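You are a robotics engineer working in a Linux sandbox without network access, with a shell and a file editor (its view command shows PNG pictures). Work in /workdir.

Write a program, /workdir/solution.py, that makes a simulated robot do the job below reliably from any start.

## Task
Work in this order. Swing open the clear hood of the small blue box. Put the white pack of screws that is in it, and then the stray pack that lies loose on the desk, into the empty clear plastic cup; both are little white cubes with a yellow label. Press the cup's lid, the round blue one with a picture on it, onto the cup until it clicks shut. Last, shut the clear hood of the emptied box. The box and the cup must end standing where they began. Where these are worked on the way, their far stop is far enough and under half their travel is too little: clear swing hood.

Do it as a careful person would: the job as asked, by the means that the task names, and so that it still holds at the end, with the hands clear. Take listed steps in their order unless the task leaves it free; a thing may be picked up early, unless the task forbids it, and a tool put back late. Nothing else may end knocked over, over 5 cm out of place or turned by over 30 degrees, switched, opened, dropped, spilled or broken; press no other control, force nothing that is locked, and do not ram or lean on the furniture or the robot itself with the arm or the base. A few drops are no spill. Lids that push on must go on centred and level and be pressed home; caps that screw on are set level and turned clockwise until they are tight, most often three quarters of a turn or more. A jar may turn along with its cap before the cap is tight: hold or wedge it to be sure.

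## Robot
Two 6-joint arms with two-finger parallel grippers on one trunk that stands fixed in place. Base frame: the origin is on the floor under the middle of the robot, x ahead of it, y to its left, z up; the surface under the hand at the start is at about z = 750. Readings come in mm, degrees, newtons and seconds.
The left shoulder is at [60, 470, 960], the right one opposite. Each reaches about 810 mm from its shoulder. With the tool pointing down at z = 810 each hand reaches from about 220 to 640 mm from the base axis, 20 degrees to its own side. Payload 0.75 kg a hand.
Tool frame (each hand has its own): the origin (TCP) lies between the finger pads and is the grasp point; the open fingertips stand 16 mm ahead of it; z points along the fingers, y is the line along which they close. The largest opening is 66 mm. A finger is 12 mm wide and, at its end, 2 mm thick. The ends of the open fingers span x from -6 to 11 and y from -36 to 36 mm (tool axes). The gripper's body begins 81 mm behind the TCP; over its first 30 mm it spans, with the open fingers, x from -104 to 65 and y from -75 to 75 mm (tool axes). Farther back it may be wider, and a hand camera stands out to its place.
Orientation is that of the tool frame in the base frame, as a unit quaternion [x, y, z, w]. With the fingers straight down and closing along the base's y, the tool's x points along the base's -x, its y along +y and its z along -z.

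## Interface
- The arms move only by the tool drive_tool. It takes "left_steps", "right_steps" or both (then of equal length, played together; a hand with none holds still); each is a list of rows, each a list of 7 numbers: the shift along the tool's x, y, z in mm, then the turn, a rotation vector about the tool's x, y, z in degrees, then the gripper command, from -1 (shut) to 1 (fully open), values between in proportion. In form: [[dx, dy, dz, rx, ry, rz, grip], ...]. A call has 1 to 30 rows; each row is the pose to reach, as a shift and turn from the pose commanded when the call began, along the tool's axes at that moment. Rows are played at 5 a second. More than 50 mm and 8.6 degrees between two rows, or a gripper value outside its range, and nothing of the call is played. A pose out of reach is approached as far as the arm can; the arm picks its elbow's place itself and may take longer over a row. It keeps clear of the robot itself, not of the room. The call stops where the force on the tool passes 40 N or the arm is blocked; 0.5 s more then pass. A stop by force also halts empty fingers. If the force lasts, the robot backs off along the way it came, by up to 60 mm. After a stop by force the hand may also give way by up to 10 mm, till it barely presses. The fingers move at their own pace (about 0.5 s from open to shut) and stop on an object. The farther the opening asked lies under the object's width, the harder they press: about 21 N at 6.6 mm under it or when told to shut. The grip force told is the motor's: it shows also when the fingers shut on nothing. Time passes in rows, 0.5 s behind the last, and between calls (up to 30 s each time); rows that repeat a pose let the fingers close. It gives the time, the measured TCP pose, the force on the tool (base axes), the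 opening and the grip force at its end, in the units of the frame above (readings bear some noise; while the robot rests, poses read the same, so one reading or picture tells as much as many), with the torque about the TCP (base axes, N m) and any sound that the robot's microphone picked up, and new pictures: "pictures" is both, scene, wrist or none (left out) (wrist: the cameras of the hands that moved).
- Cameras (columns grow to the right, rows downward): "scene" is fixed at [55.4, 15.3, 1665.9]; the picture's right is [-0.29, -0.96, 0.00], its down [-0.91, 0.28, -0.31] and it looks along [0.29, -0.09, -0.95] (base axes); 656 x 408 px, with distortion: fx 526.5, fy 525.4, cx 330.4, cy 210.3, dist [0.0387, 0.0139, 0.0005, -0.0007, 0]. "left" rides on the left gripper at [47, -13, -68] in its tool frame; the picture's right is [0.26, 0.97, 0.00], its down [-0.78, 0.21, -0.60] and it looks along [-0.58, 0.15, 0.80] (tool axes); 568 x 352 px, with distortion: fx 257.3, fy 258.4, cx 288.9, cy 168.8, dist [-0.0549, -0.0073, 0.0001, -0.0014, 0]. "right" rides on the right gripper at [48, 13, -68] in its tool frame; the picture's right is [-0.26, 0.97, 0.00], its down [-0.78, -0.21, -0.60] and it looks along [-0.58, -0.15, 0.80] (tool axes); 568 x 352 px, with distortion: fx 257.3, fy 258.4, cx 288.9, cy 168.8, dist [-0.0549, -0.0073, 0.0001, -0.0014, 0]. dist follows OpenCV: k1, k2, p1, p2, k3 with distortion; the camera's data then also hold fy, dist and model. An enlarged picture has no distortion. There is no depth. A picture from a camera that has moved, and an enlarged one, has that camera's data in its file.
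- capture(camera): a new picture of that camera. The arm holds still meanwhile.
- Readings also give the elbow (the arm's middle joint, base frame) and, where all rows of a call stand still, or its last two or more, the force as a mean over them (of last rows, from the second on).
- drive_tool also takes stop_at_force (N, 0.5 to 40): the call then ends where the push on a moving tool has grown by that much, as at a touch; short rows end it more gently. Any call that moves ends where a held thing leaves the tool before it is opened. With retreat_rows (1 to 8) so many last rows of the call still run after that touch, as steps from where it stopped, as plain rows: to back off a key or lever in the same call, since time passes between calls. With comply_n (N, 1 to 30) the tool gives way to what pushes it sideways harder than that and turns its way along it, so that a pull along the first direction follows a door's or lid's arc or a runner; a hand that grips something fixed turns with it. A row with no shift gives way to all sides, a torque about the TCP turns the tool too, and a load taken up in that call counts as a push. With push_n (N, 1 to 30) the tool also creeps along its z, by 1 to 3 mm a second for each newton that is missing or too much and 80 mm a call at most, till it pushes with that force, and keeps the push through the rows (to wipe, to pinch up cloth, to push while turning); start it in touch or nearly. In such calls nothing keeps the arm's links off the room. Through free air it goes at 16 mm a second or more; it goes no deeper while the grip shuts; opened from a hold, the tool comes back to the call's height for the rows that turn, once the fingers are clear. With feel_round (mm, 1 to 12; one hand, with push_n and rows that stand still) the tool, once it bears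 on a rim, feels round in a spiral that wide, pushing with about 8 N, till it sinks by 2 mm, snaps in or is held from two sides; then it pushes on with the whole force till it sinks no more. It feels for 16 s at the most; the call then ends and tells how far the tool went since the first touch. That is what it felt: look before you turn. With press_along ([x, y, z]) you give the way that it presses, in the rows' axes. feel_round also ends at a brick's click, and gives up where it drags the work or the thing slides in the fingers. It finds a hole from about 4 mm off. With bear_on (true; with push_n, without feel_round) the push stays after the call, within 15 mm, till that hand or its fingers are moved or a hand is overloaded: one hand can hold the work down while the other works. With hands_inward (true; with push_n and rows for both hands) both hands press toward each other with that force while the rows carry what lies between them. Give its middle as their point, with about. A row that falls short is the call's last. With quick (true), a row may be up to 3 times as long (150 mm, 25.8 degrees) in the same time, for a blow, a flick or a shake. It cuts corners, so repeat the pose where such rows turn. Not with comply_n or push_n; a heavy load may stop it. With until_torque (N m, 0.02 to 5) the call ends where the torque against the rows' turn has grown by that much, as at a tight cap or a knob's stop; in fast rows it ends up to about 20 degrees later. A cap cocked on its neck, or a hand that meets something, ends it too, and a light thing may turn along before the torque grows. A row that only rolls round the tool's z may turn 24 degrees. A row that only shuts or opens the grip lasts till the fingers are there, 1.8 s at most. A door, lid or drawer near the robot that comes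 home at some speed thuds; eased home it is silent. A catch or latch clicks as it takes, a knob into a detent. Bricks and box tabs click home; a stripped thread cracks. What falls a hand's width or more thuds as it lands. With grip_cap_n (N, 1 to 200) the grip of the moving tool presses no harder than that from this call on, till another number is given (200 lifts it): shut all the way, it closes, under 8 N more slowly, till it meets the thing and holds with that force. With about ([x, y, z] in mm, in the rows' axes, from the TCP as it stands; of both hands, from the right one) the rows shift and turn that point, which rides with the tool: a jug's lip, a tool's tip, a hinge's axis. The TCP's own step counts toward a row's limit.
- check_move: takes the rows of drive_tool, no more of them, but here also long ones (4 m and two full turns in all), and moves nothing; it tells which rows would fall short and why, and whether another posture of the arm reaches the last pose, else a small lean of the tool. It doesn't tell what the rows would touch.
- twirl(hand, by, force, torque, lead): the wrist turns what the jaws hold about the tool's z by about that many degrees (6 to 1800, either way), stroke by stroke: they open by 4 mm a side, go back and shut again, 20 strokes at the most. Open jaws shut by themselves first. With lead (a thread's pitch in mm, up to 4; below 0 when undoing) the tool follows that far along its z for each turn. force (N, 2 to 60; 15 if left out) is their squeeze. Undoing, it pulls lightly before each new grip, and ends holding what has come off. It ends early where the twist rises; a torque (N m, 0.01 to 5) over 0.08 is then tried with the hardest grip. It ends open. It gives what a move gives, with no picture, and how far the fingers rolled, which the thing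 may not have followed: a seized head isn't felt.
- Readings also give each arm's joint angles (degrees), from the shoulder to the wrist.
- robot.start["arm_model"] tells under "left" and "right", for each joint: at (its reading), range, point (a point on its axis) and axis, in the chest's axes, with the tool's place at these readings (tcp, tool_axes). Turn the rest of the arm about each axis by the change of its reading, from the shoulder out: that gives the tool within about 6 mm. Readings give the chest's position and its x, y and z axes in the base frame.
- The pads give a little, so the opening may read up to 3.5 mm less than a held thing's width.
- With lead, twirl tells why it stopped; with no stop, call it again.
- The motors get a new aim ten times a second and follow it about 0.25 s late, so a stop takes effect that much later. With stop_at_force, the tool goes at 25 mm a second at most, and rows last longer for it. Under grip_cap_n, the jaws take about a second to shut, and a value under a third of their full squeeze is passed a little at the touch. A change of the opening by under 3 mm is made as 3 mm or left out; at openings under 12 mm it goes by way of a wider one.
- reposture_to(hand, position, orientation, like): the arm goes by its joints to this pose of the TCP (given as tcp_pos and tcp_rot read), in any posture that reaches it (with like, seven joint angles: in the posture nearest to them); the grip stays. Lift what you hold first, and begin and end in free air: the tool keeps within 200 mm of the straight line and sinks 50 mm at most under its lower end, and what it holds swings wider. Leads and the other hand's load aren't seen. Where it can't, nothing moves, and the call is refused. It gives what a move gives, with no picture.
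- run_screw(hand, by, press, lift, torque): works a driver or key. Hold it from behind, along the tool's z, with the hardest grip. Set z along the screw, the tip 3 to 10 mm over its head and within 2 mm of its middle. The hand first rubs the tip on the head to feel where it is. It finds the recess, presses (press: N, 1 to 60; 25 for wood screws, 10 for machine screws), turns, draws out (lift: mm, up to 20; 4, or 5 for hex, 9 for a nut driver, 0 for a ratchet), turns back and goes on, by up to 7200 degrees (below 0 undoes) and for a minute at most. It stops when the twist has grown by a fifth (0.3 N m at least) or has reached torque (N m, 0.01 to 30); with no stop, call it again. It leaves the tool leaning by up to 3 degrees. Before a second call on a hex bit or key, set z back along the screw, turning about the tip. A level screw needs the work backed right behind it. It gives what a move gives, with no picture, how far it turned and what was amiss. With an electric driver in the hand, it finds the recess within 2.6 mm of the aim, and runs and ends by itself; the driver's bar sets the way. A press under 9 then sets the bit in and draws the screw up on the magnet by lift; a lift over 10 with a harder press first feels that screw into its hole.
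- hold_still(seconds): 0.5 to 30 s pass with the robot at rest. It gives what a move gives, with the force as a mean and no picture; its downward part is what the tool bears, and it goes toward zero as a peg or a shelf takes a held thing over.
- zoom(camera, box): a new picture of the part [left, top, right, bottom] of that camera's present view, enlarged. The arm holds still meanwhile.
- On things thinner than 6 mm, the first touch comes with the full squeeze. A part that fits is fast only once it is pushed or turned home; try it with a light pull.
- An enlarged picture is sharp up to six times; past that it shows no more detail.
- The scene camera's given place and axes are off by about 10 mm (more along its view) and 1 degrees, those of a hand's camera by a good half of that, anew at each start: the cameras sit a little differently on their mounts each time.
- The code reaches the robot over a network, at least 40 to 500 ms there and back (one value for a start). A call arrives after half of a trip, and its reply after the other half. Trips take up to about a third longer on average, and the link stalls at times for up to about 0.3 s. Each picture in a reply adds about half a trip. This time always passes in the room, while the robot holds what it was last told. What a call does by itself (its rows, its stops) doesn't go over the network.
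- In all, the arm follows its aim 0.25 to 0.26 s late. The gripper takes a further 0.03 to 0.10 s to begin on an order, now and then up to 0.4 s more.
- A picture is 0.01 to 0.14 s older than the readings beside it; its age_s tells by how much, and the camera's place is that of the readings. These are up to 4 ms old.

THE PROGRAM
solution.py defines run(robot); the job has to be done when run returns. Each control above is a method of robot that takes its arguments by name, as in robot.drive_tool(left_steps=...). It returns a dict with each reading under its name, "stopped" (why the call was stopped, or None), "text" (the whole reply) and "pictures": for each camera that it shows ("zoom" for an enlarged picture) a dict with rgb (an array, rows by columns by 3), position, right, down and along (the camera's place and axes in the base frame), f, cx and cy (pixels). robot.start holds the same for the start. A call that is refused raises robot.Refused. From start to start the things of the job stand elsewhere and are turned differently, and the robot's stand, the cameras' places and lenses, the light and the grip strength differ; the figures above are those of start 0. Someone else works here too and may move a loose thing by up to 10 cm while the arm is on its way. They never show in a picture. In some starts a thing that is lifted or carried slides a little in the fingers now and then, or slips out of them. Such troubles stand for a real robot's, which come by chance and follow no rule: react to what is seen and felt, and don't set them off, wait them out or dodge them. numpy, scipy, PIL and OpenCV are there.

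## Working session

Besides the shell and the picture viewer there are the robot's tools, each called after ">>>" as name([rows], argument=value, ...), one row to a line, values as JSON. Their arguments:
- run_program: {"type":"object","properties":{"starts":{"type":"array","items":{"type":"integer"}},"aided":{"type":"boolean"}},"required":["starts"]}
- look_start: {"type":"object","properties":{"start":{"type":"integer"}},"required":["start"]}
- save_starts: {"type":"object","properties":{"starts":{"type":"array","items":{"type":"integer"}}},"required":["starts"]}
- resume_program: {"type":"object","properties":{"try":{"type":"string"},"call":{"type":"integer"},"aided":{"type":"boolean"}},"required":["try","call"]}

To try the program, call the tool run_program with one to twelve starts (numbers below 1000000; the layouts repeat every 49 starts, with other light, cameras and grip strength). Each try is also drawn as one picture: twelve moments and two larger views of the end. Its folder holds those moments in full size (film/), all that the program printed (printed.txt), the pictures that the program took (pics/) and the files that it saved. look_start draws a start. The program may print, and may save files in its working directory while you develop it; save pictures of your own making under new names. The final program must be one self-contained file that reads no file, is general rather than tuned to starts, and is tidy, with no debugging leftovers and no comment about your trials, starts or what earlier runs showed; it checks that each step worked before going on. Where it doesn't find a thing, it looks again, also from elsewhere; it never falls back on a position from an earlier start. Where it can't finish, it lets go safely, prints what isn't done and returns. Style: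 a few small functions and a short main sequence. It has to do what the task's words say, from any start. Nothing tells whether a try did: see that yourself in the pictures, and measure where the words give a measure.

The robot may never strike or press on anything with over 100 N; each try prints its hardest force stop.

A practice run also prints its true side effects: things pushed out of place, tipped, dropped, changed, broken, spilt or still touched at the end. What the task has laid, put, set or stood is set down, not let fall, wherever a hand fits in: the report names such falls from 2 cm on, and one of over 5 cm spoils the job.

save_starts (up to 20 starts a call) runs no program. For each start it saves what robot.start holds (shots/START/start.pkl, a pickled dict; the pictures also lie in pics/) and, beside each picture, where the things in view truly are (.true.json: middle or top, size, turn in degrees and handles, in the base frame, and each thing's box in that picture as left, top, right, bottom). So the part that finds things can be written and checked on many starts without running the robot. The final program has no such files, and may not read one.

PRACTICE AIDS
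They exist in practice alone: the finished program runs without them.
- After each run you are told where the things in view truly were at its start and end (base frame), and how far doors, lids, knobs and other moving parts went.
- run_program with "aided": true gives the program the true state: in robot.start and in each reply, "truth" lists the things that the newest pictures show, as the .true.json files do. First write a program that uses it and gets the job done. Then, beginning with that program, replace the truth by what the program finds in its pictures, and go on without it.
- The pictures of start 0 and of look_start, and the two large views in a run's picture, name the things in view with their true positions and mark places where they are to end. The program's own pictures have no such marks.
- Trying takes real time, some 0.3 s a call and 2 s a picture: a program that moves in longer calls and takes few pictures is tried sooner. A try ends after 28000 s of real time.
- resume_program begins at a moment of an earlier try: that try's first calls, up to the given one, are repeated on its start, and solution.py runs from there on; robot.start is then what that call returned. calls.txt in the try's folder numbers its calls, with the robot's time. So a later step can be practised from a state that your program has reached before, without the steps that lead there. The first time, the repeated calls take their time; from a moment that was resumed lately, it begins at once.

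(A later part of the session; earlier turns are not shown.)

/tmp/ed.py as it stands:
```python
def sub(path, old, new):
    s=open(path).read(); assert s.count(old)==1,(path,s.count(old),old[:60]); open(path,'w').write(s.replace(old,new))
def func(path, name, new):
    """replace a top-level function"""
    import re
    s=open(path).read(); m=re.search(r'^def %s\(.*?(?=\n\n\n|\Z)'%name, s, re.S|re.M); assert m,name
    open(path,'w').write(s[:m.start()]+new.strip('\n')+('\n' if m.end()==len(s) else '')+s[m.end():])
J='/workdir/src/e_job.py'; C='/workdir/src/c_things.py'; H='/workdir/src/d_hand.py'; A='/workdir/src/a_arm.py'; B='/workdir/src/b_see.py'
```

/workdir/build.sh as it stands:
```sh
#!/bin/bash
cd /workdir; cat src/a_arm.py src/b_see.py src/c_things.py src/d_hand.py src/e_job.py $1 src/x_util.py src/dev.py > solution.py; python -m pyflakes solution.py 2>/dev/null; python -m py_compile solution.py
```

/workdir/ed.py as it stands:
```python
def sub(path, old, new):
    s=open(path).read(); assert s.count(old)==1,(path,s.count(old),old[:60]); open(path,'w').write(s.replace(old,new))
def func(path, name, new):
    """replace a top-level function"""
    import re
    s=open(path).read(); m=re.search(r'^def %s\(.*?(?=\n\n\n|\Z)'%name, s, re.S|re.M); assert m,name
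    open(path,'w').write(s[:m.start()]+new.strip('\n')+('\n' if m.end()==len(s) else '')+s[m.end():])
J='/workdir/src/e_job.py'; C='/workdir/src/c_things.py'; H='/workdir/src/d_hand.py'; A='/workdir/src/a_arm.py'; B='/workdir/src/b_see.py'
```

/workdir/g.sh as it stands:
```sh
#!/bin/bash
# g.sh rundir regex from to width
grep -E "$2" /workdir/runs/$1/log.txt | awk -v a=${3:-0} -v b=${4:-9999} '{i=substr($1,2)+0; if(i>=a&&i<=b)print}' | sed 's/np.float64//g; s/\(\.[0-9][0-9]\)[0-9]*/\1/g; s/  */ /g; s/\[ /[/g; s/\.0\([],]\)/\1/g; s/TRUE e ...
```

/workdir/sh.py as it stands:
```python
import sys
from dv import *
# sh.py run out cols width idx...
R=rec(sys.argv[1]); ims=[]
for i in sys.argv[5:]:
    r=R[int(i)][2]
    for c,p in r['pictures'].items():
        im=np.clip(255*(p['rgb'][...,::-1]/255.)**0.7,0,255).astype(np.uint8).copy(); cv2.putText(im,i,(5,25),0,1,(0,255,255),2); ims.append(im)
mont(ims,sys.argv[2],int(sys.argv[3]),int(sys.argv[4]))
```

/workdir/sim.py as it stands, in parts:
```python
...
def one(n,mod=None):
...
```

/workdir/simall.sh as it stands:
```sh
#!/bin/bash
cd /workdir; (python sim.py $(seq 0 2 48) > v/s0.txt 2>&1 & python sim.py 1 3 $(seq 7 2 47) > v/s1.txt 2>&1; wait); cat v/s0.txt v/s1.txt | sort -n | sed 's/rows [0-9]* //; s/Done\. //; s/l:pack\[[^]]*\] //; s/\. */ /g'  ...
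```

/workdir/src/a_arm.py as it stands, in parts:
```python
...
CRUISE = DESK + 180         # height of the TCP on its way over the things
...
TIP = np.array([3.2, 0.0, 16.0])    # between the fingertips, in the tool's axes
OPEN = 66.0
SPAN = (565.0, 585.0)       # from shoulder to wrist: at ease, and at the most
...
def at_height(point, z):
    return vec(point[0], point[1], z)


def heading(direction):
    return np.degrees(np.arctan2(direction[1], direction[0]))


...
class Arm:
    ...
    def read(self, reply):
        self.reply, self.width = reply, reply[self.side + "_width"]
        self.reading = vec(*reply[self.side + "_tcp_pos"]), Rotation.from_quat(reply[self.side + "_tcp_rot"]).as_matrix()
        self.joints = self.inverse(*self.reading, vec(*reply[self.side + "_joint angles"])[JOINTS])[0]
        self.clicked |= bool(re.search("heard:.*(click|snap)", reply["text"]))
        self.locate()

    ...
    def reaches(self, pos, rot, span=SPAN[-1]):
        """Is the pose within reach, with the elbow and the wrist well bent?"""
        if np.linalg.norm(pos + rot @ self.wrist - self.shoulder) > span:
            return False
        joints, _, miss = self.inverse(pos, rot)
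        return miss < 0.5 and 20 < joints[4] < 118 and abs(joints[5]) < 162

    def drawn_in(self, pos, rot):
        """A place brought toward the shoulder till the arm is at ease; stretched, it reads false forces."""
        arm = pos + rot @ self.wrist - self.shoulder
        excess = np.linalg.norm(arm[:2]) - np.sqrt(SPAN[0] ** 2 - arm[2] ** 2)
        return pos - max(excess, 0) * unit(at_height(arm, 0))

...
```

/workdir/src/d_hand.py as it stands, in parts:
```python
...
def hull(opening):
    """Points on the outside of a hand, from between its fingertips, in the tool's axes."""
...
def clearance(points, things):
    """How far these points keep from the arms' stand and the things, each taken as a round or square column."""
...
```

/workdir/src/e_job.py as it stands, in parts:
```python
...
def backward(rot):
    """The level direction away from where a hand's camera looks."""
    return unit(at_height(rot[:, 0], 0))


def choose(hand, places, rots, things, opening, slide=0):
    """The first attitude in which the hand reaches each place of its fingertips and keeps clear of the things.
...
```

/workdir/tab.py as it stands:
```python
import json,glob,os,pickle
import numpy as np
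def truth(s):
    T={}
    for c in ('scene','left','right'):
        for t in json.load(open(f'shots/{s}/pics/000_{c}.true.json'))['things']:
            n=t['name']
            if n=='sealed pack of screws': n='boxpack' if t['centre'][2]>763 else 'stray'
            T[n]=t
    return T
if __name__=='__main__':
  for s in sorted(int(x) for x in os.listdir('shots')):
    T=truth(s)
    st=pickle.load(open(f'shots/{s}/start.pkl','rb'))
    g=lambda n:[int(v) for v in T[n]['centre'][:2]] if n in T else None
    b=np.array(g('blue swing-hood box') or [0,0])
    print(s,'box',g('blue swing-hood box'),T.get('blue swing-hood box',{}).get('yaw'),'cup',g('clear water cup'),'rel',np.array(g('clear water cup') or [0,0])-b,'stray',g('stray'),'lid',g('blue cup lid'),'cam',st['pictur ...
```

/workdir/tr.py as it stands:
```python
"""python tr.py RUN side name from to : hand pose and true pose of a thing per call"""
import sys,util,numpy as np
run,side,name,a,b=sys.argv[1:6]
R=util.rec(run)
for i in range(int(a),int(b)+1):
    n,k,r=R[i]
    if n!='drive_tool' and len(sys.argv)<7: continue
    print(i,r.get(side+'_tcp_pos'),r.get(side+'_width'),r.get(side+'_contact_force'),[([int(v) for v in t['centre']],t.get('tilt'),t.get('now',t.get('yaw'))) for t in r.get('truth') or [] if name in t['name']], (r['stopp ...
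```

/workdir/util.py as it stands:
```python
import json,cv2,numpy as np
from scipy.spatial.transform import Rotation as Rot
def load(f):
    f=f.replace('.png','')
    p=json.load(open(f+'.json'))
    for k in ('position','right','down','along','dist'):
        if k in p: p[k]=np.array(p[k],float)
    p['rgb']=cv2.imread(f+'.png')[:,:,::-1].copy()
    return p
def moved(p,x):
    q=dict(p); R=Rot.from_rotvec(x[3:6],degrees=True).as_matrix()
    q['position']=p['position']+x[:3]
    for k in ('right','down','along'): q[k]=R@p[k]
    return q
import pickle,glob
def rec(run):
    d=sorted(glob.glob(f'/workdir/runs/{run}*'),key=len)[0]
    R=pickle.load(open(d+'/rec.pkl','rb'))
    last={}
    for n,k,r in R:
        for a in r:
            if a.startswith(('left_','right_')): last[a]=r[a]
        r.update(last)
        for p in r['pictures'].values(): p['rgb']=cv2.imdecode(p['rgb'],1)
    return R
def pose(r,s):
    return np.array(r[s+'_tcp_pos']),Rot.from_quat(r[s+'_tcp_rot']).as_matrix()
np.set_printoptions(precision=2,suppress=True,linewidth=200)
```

```bash
cd /workdir && python - <<'E'
import sim
from sim import *
T=truth(33); print({k:(v['centre'],v.get('yaw')) for k,v in T.items() if k in('stray','clear water cup','clear swing hood')})
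otp=sim.take_pack
def tp(job,hand,name,rot):
    print(name,hand.side,job.things[name].pos,'cup',job.things['cup'].pos,'yaw',heading(-rot[:,0]).round(),'pitch',np.degrees(np.arcsin(-rot[2,0])).round(), 'from',hand.pos)
    om=hand.move
    def mv(*a,**k):
        om(*a,**k); print('   ',hand.pos,hand.opening,job.robot.notes['cup'][0].round(1))
    hand.move=mv; otp(job,hand,name,rot); del hand.move
sim.take_pack=tp
print(one(33))
E
```

```text
{'clear swing hood': ([518.0, 125.0, 803.0], None), 'clear water cup': ([407.0, 31.0, 795.0], -165.0), 'stray': ([317.0, -154.0, 761.0], 102.0)}
pack right [352.  65. 772.] cup [372. -15. 840.] yaw 15.0 pitch 15.0 from [ 280. -600. 1040.]
    [309.  47. 926.] 66.0 28.0
    [328.  56. 858.] 66.0 18.8
    [339.  58. 815.] 66.0 2.2
    [346.  63. 797.] 44 -0.3
    [351.  65. 777.] 44 -0.3
    [340.  62. 826.] 0 -0.3
stray right [ 317. -154.  772.] cup [372. -15. 840.] yaw 12.0 pitch -0.0 from [354. -45. 901.]
    [354. -45. 930.] 66.0 -0.3
    [ 317. -154.  931.] 66.0 -0.3
    [ 317. -154.  861.] 66.0 -0.3
    [ 317. -154.  816.] 66.0 -0.3
    [ 320. -153.  797.] 44 -0.3
    [ 320. -153.  777.] 44 -0.3
    [ 320. -153.  827.] 0 -0.3
33 cup57l0 l:pack[-170.  -60.] cup57l0late Done. rows 1472 | elbow 38 return_cup/cc/carry_cup; cup -0 tp/take_pack/mv
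```

```bash
cd /workdir && python - <<'E'
exec(open('/workdir/ed.py').read())
func(J,'choose','''def choose(hand, places, rots, things, opening, slide=0):
    """The first attitude in which the hand reaches each place of its fingertips and keeps clear of the things.

    It comes down wide open, and may have to slide up to the places from so far back.
    """
    narrow, wide = hull(opening) + TIP, hull(OPEN) + TIP
    for margin, span, rot in product((16, 7), SPAN, rots):
        tcps = [place - rot @ TIP for place in places]
        overs = [hand.drawn_in(over, rot) for tcp in tcps for over in (tcp - 38 * rot[:, 2], at_height(tcp, CRUISE))]
        bodies = [tcp + back * backward(rot) + narrow @ rot.T for tcp in tcps for back in {0, slide}]
        bodies += [over + wide @ rot.T for over in overs]
        if all(clearance(body, things) > margin for body in bodies) and all(
                hand.reaches(tcp, rot, span + 1) for tcp in tcps + overs):
            return rot
    return None''')
E
./build.sh; ./simall.sh | grep -E "\| [a-z]|Trouble|Not|stray|Error" | cut -c1-170 | head -60
```

```text
2 cup60r10 r:stray[-150 -380 ] cup60r10late | jump -18 hi/home_in/travel
3 | elbow 38 shut_cup/lay/lay_lid
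6 | elbow 40 put/put_in_cup/take_pack
11 cup110r0 cup109r0late | elbow 42 put/put_in_cup/take_pack
14 | jump -20 vb/view_box/travel
21 | jump -20 vb/view_box/travel
22 cup102r10 cup102r10late | elbow 38 put/put_in_cup/take_pack
26 cup143l0 cup143l0late | elbow 39 return_cup/cc/carry_cup
29 r:stray[-130 -400 ] | 
30 | jump -20 vb/view_box/travel
33 cup57l0 cup57l0late | elbow 38 return_cup/cc/carry_cup; stray 4 release/grip/grip
36 cup68r0 r:stray[-170 -340 ] cup68r0late | elbow 37 cc/carry_cup/release
37 r:stray[-150 -280 ] | 
38 cup188l10 cup200r0 r:stray[-130 -240 ] cup200r0late cup187l20late | elbow 41 bring_cup/cc/carry_cup
39 cup74l0 cup74l0late | elbow 42 put/put_in_cup/take_pack
41 cup113l0 cup113l0late | lid 7 put/put_in_cup/take_pack
46 cup39r0 l:stray[ -50 -200 ] cup38r0late | elbow 41 put_in_cup/move_pack/take_pack; lid 7 sd/set_down/travel; stray 7 sd/set_down/travel
```

>>> run_program(starts=[31,33,36,44,3,6], aided=true)

```text
start 31: the program ran to its end; ended at 743 s after 323 calls; force stops 0; side effects: none; picture: runs/032_start31/film.png
truly, at the start (base frame, mm): clear swing hood middle [468.0, 125.0, 803.0], turned to -0.0 degrees (shut 0.0, open 72.0); sealed pack of screws middle [467.0, 125.0, 765.0], turned -90.0 degrees; clear water cup middle [349.0, 125.0, 795.0], turned -3.0 degrees; sealed pack of screws middle [282.0, -34.0, 761.0], turned -102.0 degrees; blue cup lid middle [430.0, -200.0, 863.0], turned -90.0 degrees; large water bottle middle [538.0, 329.0, 907.0], turned -50.0 degrees; white talc bottle middle [430.0, -200.0, 803.0], turned -90.0 degrees; blue swing-hood box middle [479.0, 125.0, 772.0], turned -90.0 degrees; loudspeaker module middle [534.0, -118.0, 755.0], turned -87.0 degrees; white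 phone battery middle [583.0, -96.0, 755.0], turned -87.0 degrees; red precision screwdriver middle [609.0, 4.0, 754.0], turned -131.0 degrees; opened grey phone middle [597.0, -95.0, 753.0], turned -87.0 degrees; used tissue wad middle [596.0, -151.0, 753.0]; steel wristwatch middle [732.0, 113.0, 899.0], turned -62.0 degrees; black main board middle [647.0, -92.0, 755.0], turned -87.0 degrees; small black screwdriver middle [654.0, 93.0, 753.0], turned 58.0 degrees
truly, at the end (base frame, mm): clear swing hood middle [469.0, 127.0, 803.0], turned to -0.0 degrees (shut 0.0, open 72.0); sealed pack of screws middle [267.0, 123.0, 780.0], turned -124.0 degrees; clear water cup middle [266.0, 123.0, 795.0], turned -9.0 degrees; sealed pack of screws middle [267.0, 124.0, 802.0], turned -129.0 degrees; large water bottle middle [538.0, 329.0, 907.0], turned -50.0 degrees; blue cup lid middle [266.0, 123.0, 840.0], turned -79.0 degrees; black head mount plate middle [524.0, -444.0, 758.0], turned -86.0 degrees; light blue taped cable middle [536.0, -603.0, 713.0]; short side strap middle [522.0, -409.0, 757.0]; black head strap middle [568.0, -446.0, 759.0]
truly, parts that move: clear swing hood turns from 0 (shut) to 72 (open) degrees: -0 at the start, -0 to 72 on the way, -0 at the end; watch bracelet end turns from 0 (shut) to 100 (open) degrees: -0 at the start, -0 to -0 on the way, -0 at the end
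Trouble: the cup is not in the fingers
Done.

start 33: the program ran to its end; ended at 563 s after 268 calls; force stops 0; side effects: none; picture: runs/032_start33/film.png
truly, at the start (base frame, mm): clear swing hood middle [518.0, 125.0, 803.0], turned to -0.0 degrees (shut 0.0, open 72.0); sealed pack of screws middle [517.0, 125.0, 765.0], turned -90.0 degrees; clear water cup middle [407.0, 31.0, 795.0], turned -165.0 degrees; sealed pack of screws middle [317.0, -154.0, 761.0], turned 102.0 degrees; blue cup lid middle [480.0, -200.0, 863.0], turned -90.0 degrees; white talc bottle middle [480.0, -200.0, 803.0], turned -90.0 degrees; blue bottle cap middle [588.0, 329.0, 1061.0], turned -50.0 degrees; large water bottle middle [588.0, 329.0, 907.0], turned -50.0 degrees; loudspeaker module middle [584.0, -118.0, 755.0], turned -87.0 degrees; blue swing-hood box middle [529.0, 125.0, 772.0], turned -90.0 degrees; white phone battery middle [633.0, -96.0, 755.0], turned -87.0 degrees; opened grey phone middle [647.0, -95.0, 753.0], turned -87.0 degrees; used tissue wad middle [646.0, -151.0, 753.0]; red precision screwdriver middle [659.0, 4.0, 754.0], turned -131.0 degrees; black main board middle [696.0, -92.0, 755.0], turned -87.0 degrees; green main board middle [666.0, -250.0, 755.0], turned 112.0 degrees
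truly, at the end (base frame, mm): clear swing hood middle [517.0, 127.0, 803.0], turned to 0.0 degrees (shut 0.0, open 72.0); sealed pack of screws middle [406.0, 31.0, 780.0], turned -36.0 degrees; clear water cup middle [405.0, 30.0, 795.0], turned -164.0 degrees; sealed pack of screws middle [407.0, 33.0, 802.0], turned 155.0 degrees; large water bottle middle [588.0, 329.0, 907.0], turned -50.0 degrees; black head mount plate middle [574.0, -445.0, 758.0], turned -86.0 degrees; light blue taped cable middle [586.0, -603.0, 713.0]; short side strap middle [572.0, -409.0, 757.0]
truly, parts that move: clear swing hood turns from 0 (shut) to 72 (open) degrees: -0 at the start, -0 to 72 on the way, 0 at the end; watch bracelet end turns from 0 (shut) to 100 (open) degrees: -0 at the start, -0 to -0 on the way, -0 at the end
Done.

start 36: the program ran to its end; ended at 699 s after 350 calls; force stops 0; side effects: none; picture: runs/032_start36/film.png
truly, at the start (base frame, mm): clear swing hood middle [518.0, 75.0, 803.0], turned to -0.0 degrees (shut 0.0, open 72.0); sealed pack of screws middle [517.0, 75.0, 765.0], turned -90.0 degrees; clear water cup middle [404.0, -4.0, 795.0], turned 136.0 degrees; sealed pack of screws middle [393.0, -276.0, 761.0], turned 57.0 degrees; blue cup lid middle [480.0, -250.0, 863.0], turned -90.0 degrees; blue bottle cap middle [588.0, 279.0, 1061.0], turned -50.0 degrees; white talc bottle middle [480.0, -250.0, 803.0], turned -90.0 degrees; large water bottle middle [588.0, 279.0, 907.0], turned -50.0 degrees; blue swing-hood box middle [529.0, 75.0, 772.0], turned -90.0 degrees; loudspeaker module middle [584.0, -168.0, 755.0], turned -87.0 degrees; red precision screwdriver middle [659.0, -46.0, 754.0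], turned -131.0 degrees; white phone battery middle [633.0, -146.0, 755.0], turned -87.0 degrees
truly, at the end (base frame, mm): clear swing hood middle [517.0, 73.0, 803.0], turned to -0.0 degrees (shut 0.0, open 72.0); clear water cup middle [403.0, -1.0, 795.0], turned 147.0 degrees; blue bottle cap middle [588.0, 279.0, 1061.0], turned -50.0 degrees; large water bottle middle [588.0, 279.0, 907.0], turned -50.0 degrees; black head mount plate middle [574.0, -494.0, 758.0], turned -86.0 degrees; short side strap middle [572.0, -459.0, 757.0]; white talc bottle cap middle [480.0, -250.0, 855.0], turned -90.0 degrees
truly, parts that move: clear swing hood turns from 0 (shut) to 72 (open) degrees: -0 at the start, -0 to 72 on the way, -0 at the end; watch bracelet end turns from 0 (shut) to 100 (open) degrees: -0 at the start, -0 to -0 on the way, -0 at the end
Trouble: the pack is not where it was
Done.

start 44: the program ran to its end; ended at 960 s after 402 calls; force stops 0; side effects: water cup tipped; water cup was pushed out of place; picture: runs/032_start44/film.png
truly, at the start (base frame, mm): clear swing hood middle [518.0, 75.0, 803.0], turned to -0.0 degrees (shut 0.0, open 72.0); sealed pack of screws middle [517.0, 75.0, 765.0], turned -90.0 degrees; clear water cup middle [438.0, 30.0, 795.0], turned -109.0 degrees; sealed pack of screws middle [321.0, -161.0, 761.0], turned 159.0 degrees; large water bottle middle [588.0, 279.0, 907.0], turned -50.0 degrees; blue cup lid middle [480.0, -250.0, 863.0], turned -90.0 degrees; blue swing-hood box middle [529.0, 75.0, 772.0], turned -90.0 degrees; white talc bottle middle [480.0, -250.0, 803.0], turned -90.0 degrees; red precision screwdriver middle [659.0, -46.0, 754.0], turned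 -131.0 degrees
truly, at the end (base frame, mm): clear swing hood middle [522.0, 75.0, 797.0], turned to 72.0 degrees (shut 0.0, open 72.0); sealed pack of screws middle [553.0, -123.0, 763.0], turned -18.0 degrees; clear water cup middle [469.0, -125.0, 774.0], turned -151.0 degrees; sealed pack of screws middle [321.0, -161.0, 761.0], turned 159.0 degrees; large water bottle middle [588.0, 279.0, 907.0], turned -50.0 degrees; black head mount plate middle [574.0, -495.0, 758.0], turned -86.0 degrees; short side strap middle [572.0, -459.0, 757.0]; blue cup lid middle [480.0, -250.0, 863.0], turned -90.0 degrees; light blue taped cable middle [586.0, -653.0, 713.0]; black head strap middle [618.0, -497.0, 759.0]
truly, parts that move: clear swing hood turns from 0 (shut) to 72 (open) degrees: -0 at the start, -0 to 72 on the way, 72 at the end; watch bracelet end turns from 0 (shut) to 100 (open) degrees: -0 at the start, -0 to -0 on the way, -0 at the end; black phone power key slides from 0 (shut) to 1 (open) mm: -0 at the start, -0 to -0 on the way, -0 at the end
Trouble: the cup is not where it was
Trouble: the cup is not where it was
The pack does not show.
The pack does not show.
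Trouble: a thing is not to be seen
Trouble: the pack is not where it was
The pack does not show.
Trouble: the cup is not where it was
Trouble: the cup is not where it was
Not done: put the box's pack into the cup, put the stray pack into the cup, press the lid onto the cup, bring the cup back, shut the hood, leave the cup where it began

start 3: the program ran to its end; ended at 425 s after 224 calls; force stops 0; side effects: none; picture: runs/032_start3/film.png
truly, at the start (base frame, mm): clear swing hood middle [568.0, 175.0, 803.0], turned to -0.0 degrees (shut 0.0, open 72.0); sealed pack of screws middle [567.0, 175.0, 765.0], turned -90.0 degrees; clear water cup middle [306.0, 51.0, 795.0], turned -2.0 degrees; sealed pack of screws middle [405.0, -132.0, 761.0], turned 112.0 degrees; blue cup lid middle [530.0, -150.0, 863.0], turned -90.0 degrees; white talc bottle middle [530.0, -150.0, 803.0], turned -90.0 degrees; blue bottle cap middle [638.0, 379.0, 1061.0], turned -50.0 degrees; large water bottle middle [638.0, 379.0, 907.0], turned -50.0 degrees; blue swing-hood box middle [579.0, 175.0, 772.0], turned -90.0 degrees; loudspeaker module middle [634.0, -68.0, 755.0], turned -87.0 degrees; white phone battery middle [683.0, -46.0, 755.0], turned -87.0 degrees; used tissue wad middle [696.0, -101.0, 753.0]; opened grey phone middle [697.0, -45.0, 753.0], turned -87.0 degrees
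truly, at the end (base frame, mm): clear swing hood middle [571.0, 175.0, 803.0], turned to -0.0 degrees (shut 0.0, open 72.0); sealed pack of screws middle [310.0, 50.0, 781.0], turned 153.0 degrees; clear water cup middle [310.0, 49.0, 795.0], turned -2.0 degrees; blue bottle cap middle [638.0, 379.0, 1061.0], turned -50.0 degrees; large water bottle middle [638.0, 379.0, 907.0], turned -50.0 degrees; blue cup lid middle [310.0, 49.0, 840.0], turned -61.0 degrees
truly, parts that move: clear swing hood turns from 0 (shut) to 72 (open) degrees: -0 at the start, -0 to 72 on the way, -0 at the end; watch bracelet end turns from 0 (shut) to 100 (open) degrees: -0 at the start, -0 to -0 on the way, -0 at the end
Done.

start 6: the program ran to its end; ended at 471 s after 253 calls; force stops 0; side effects: none; picture: runs/032_start6/film.png
truly, at the start (base frame, mm): clear swing hood middle [468.0, 125.0, 803.0], turned to -0.0 degrees (shut 0.0, open 72.0); sealed pack of screws middle [467.0, 125.0, 765.0], turned -90.0 degrees; clear water cup middle [396.0, -81.0, 795.0], turned -2.0 degrees; sealed pack of screws middle [346.0, -263.0, 761.0], turned 82.0 degrees; blue cup lid middle [430.0, -200.0, 863.0], turned -90.0 degrees; blue swing-hood box middle [479.0, 125.0, 772.0], turned -90.0 degrees; white talc bottle middle [430.0, -200.0, 803.0], turned -90.0 degrees; large water bottle middle [538.0, 329.0, 907.0], turned -50.0 degrees; red precision screwdriver middle [609.0, 4.0, 754.0], turned -131.0 degrees; loudspeaker module middle [534.0, -118.0, 755.0], turned -87.0 degrees; steel wristwatch middle [732.0, 112.0, 899.0], turned -62.0 degrees; white phone battery middle [583.0, -96.0, 755.0], turned -87.0 degrees; opened grey phone middle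 [597.0, -95.0, 753.0], turned -87.0 degrees; small black screwdriver middle [654.0, 93.0, 753.0], turned 58.0 degrees; blue pry stick middle [673.0, 65.0, 753.0], turned -120.0 degrees; clear tool bag middle [675.0, 69.0, 755.0]
truly, at the end (base frame, mm): clear swing hood middle [470.0, 124.0, 803.0], turned to -0.0 degrees (shut 0.0, open 72.0); large water bottle middle [538.0, 329.0, 907.0], turned -50.0 degrees; black head mount plate middle [524.0, -445.0, 758.0], turned -86.0 degrees; light blue taped cable middle [536.0, -603.0, 713.0]; short side strap middle [522.0, -409.0, 757.0]; black head strap middle [568.0, -447.0, 759.0]
truly, parts that move: clear swing hood turns from 0 (shut) to 72 (open) degrees: -0 at the start, -0 to 72 on the way, -0 at the end; watch bracelet end turns from 0 (shut) to 100 (open) degrees: -0 at the start, -0 to -0 on the way, -0 at the end
Done.
```

```bash
cd /workdir; python au.py 032
```

```text
032_start3 lift 0 tilt {'lid': 3} off {'cup': 4, 'box': 3} lid [([0, 1, 46], 0)] press ['12'] ['177:snap', '215:click'] []
032_start31 lift 0 tilt {} off {'cup': 83, 'box': 2} lid [([0, 0, 46], 0)] press ['12'] ['255:snap', '294:click'] [('36', 'the cup is not in the fingers ')]
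032_start33 lift 0 tilt {} off {'cup': 2, 'box': 2} lid [([0, 0, 46], 1)] press ['16'] ['200:snap', '239:click'] []
032_start36 lift 0 tilt {'cup': 2, 'lid': 2} off {'cup': 3} lid [([-1, 0, 45], 1)] press [] ['275:snap', '318:click'] [('155', 'the pack is not where it was ')]
032_start44 lift 0 tilt {'cup': 85} off {'cup': 158, 'box': 14} lid [] press [] [] [('102', 'the cup is not where it was '), ('179', 'the cup is not where it was '), ('230', 'a thing is not to be seen '), ('286', 'the pack is not where it was '), ('347', 'the cup is not where it was '), ('399', 'the cup is not where it was ')]
032_start6 lift 0 tilt {'lid': 4} off {'box': 2} lid [([1, 0, 46], 1)] press ['4'] ['204:snap', '244:click'] []
```

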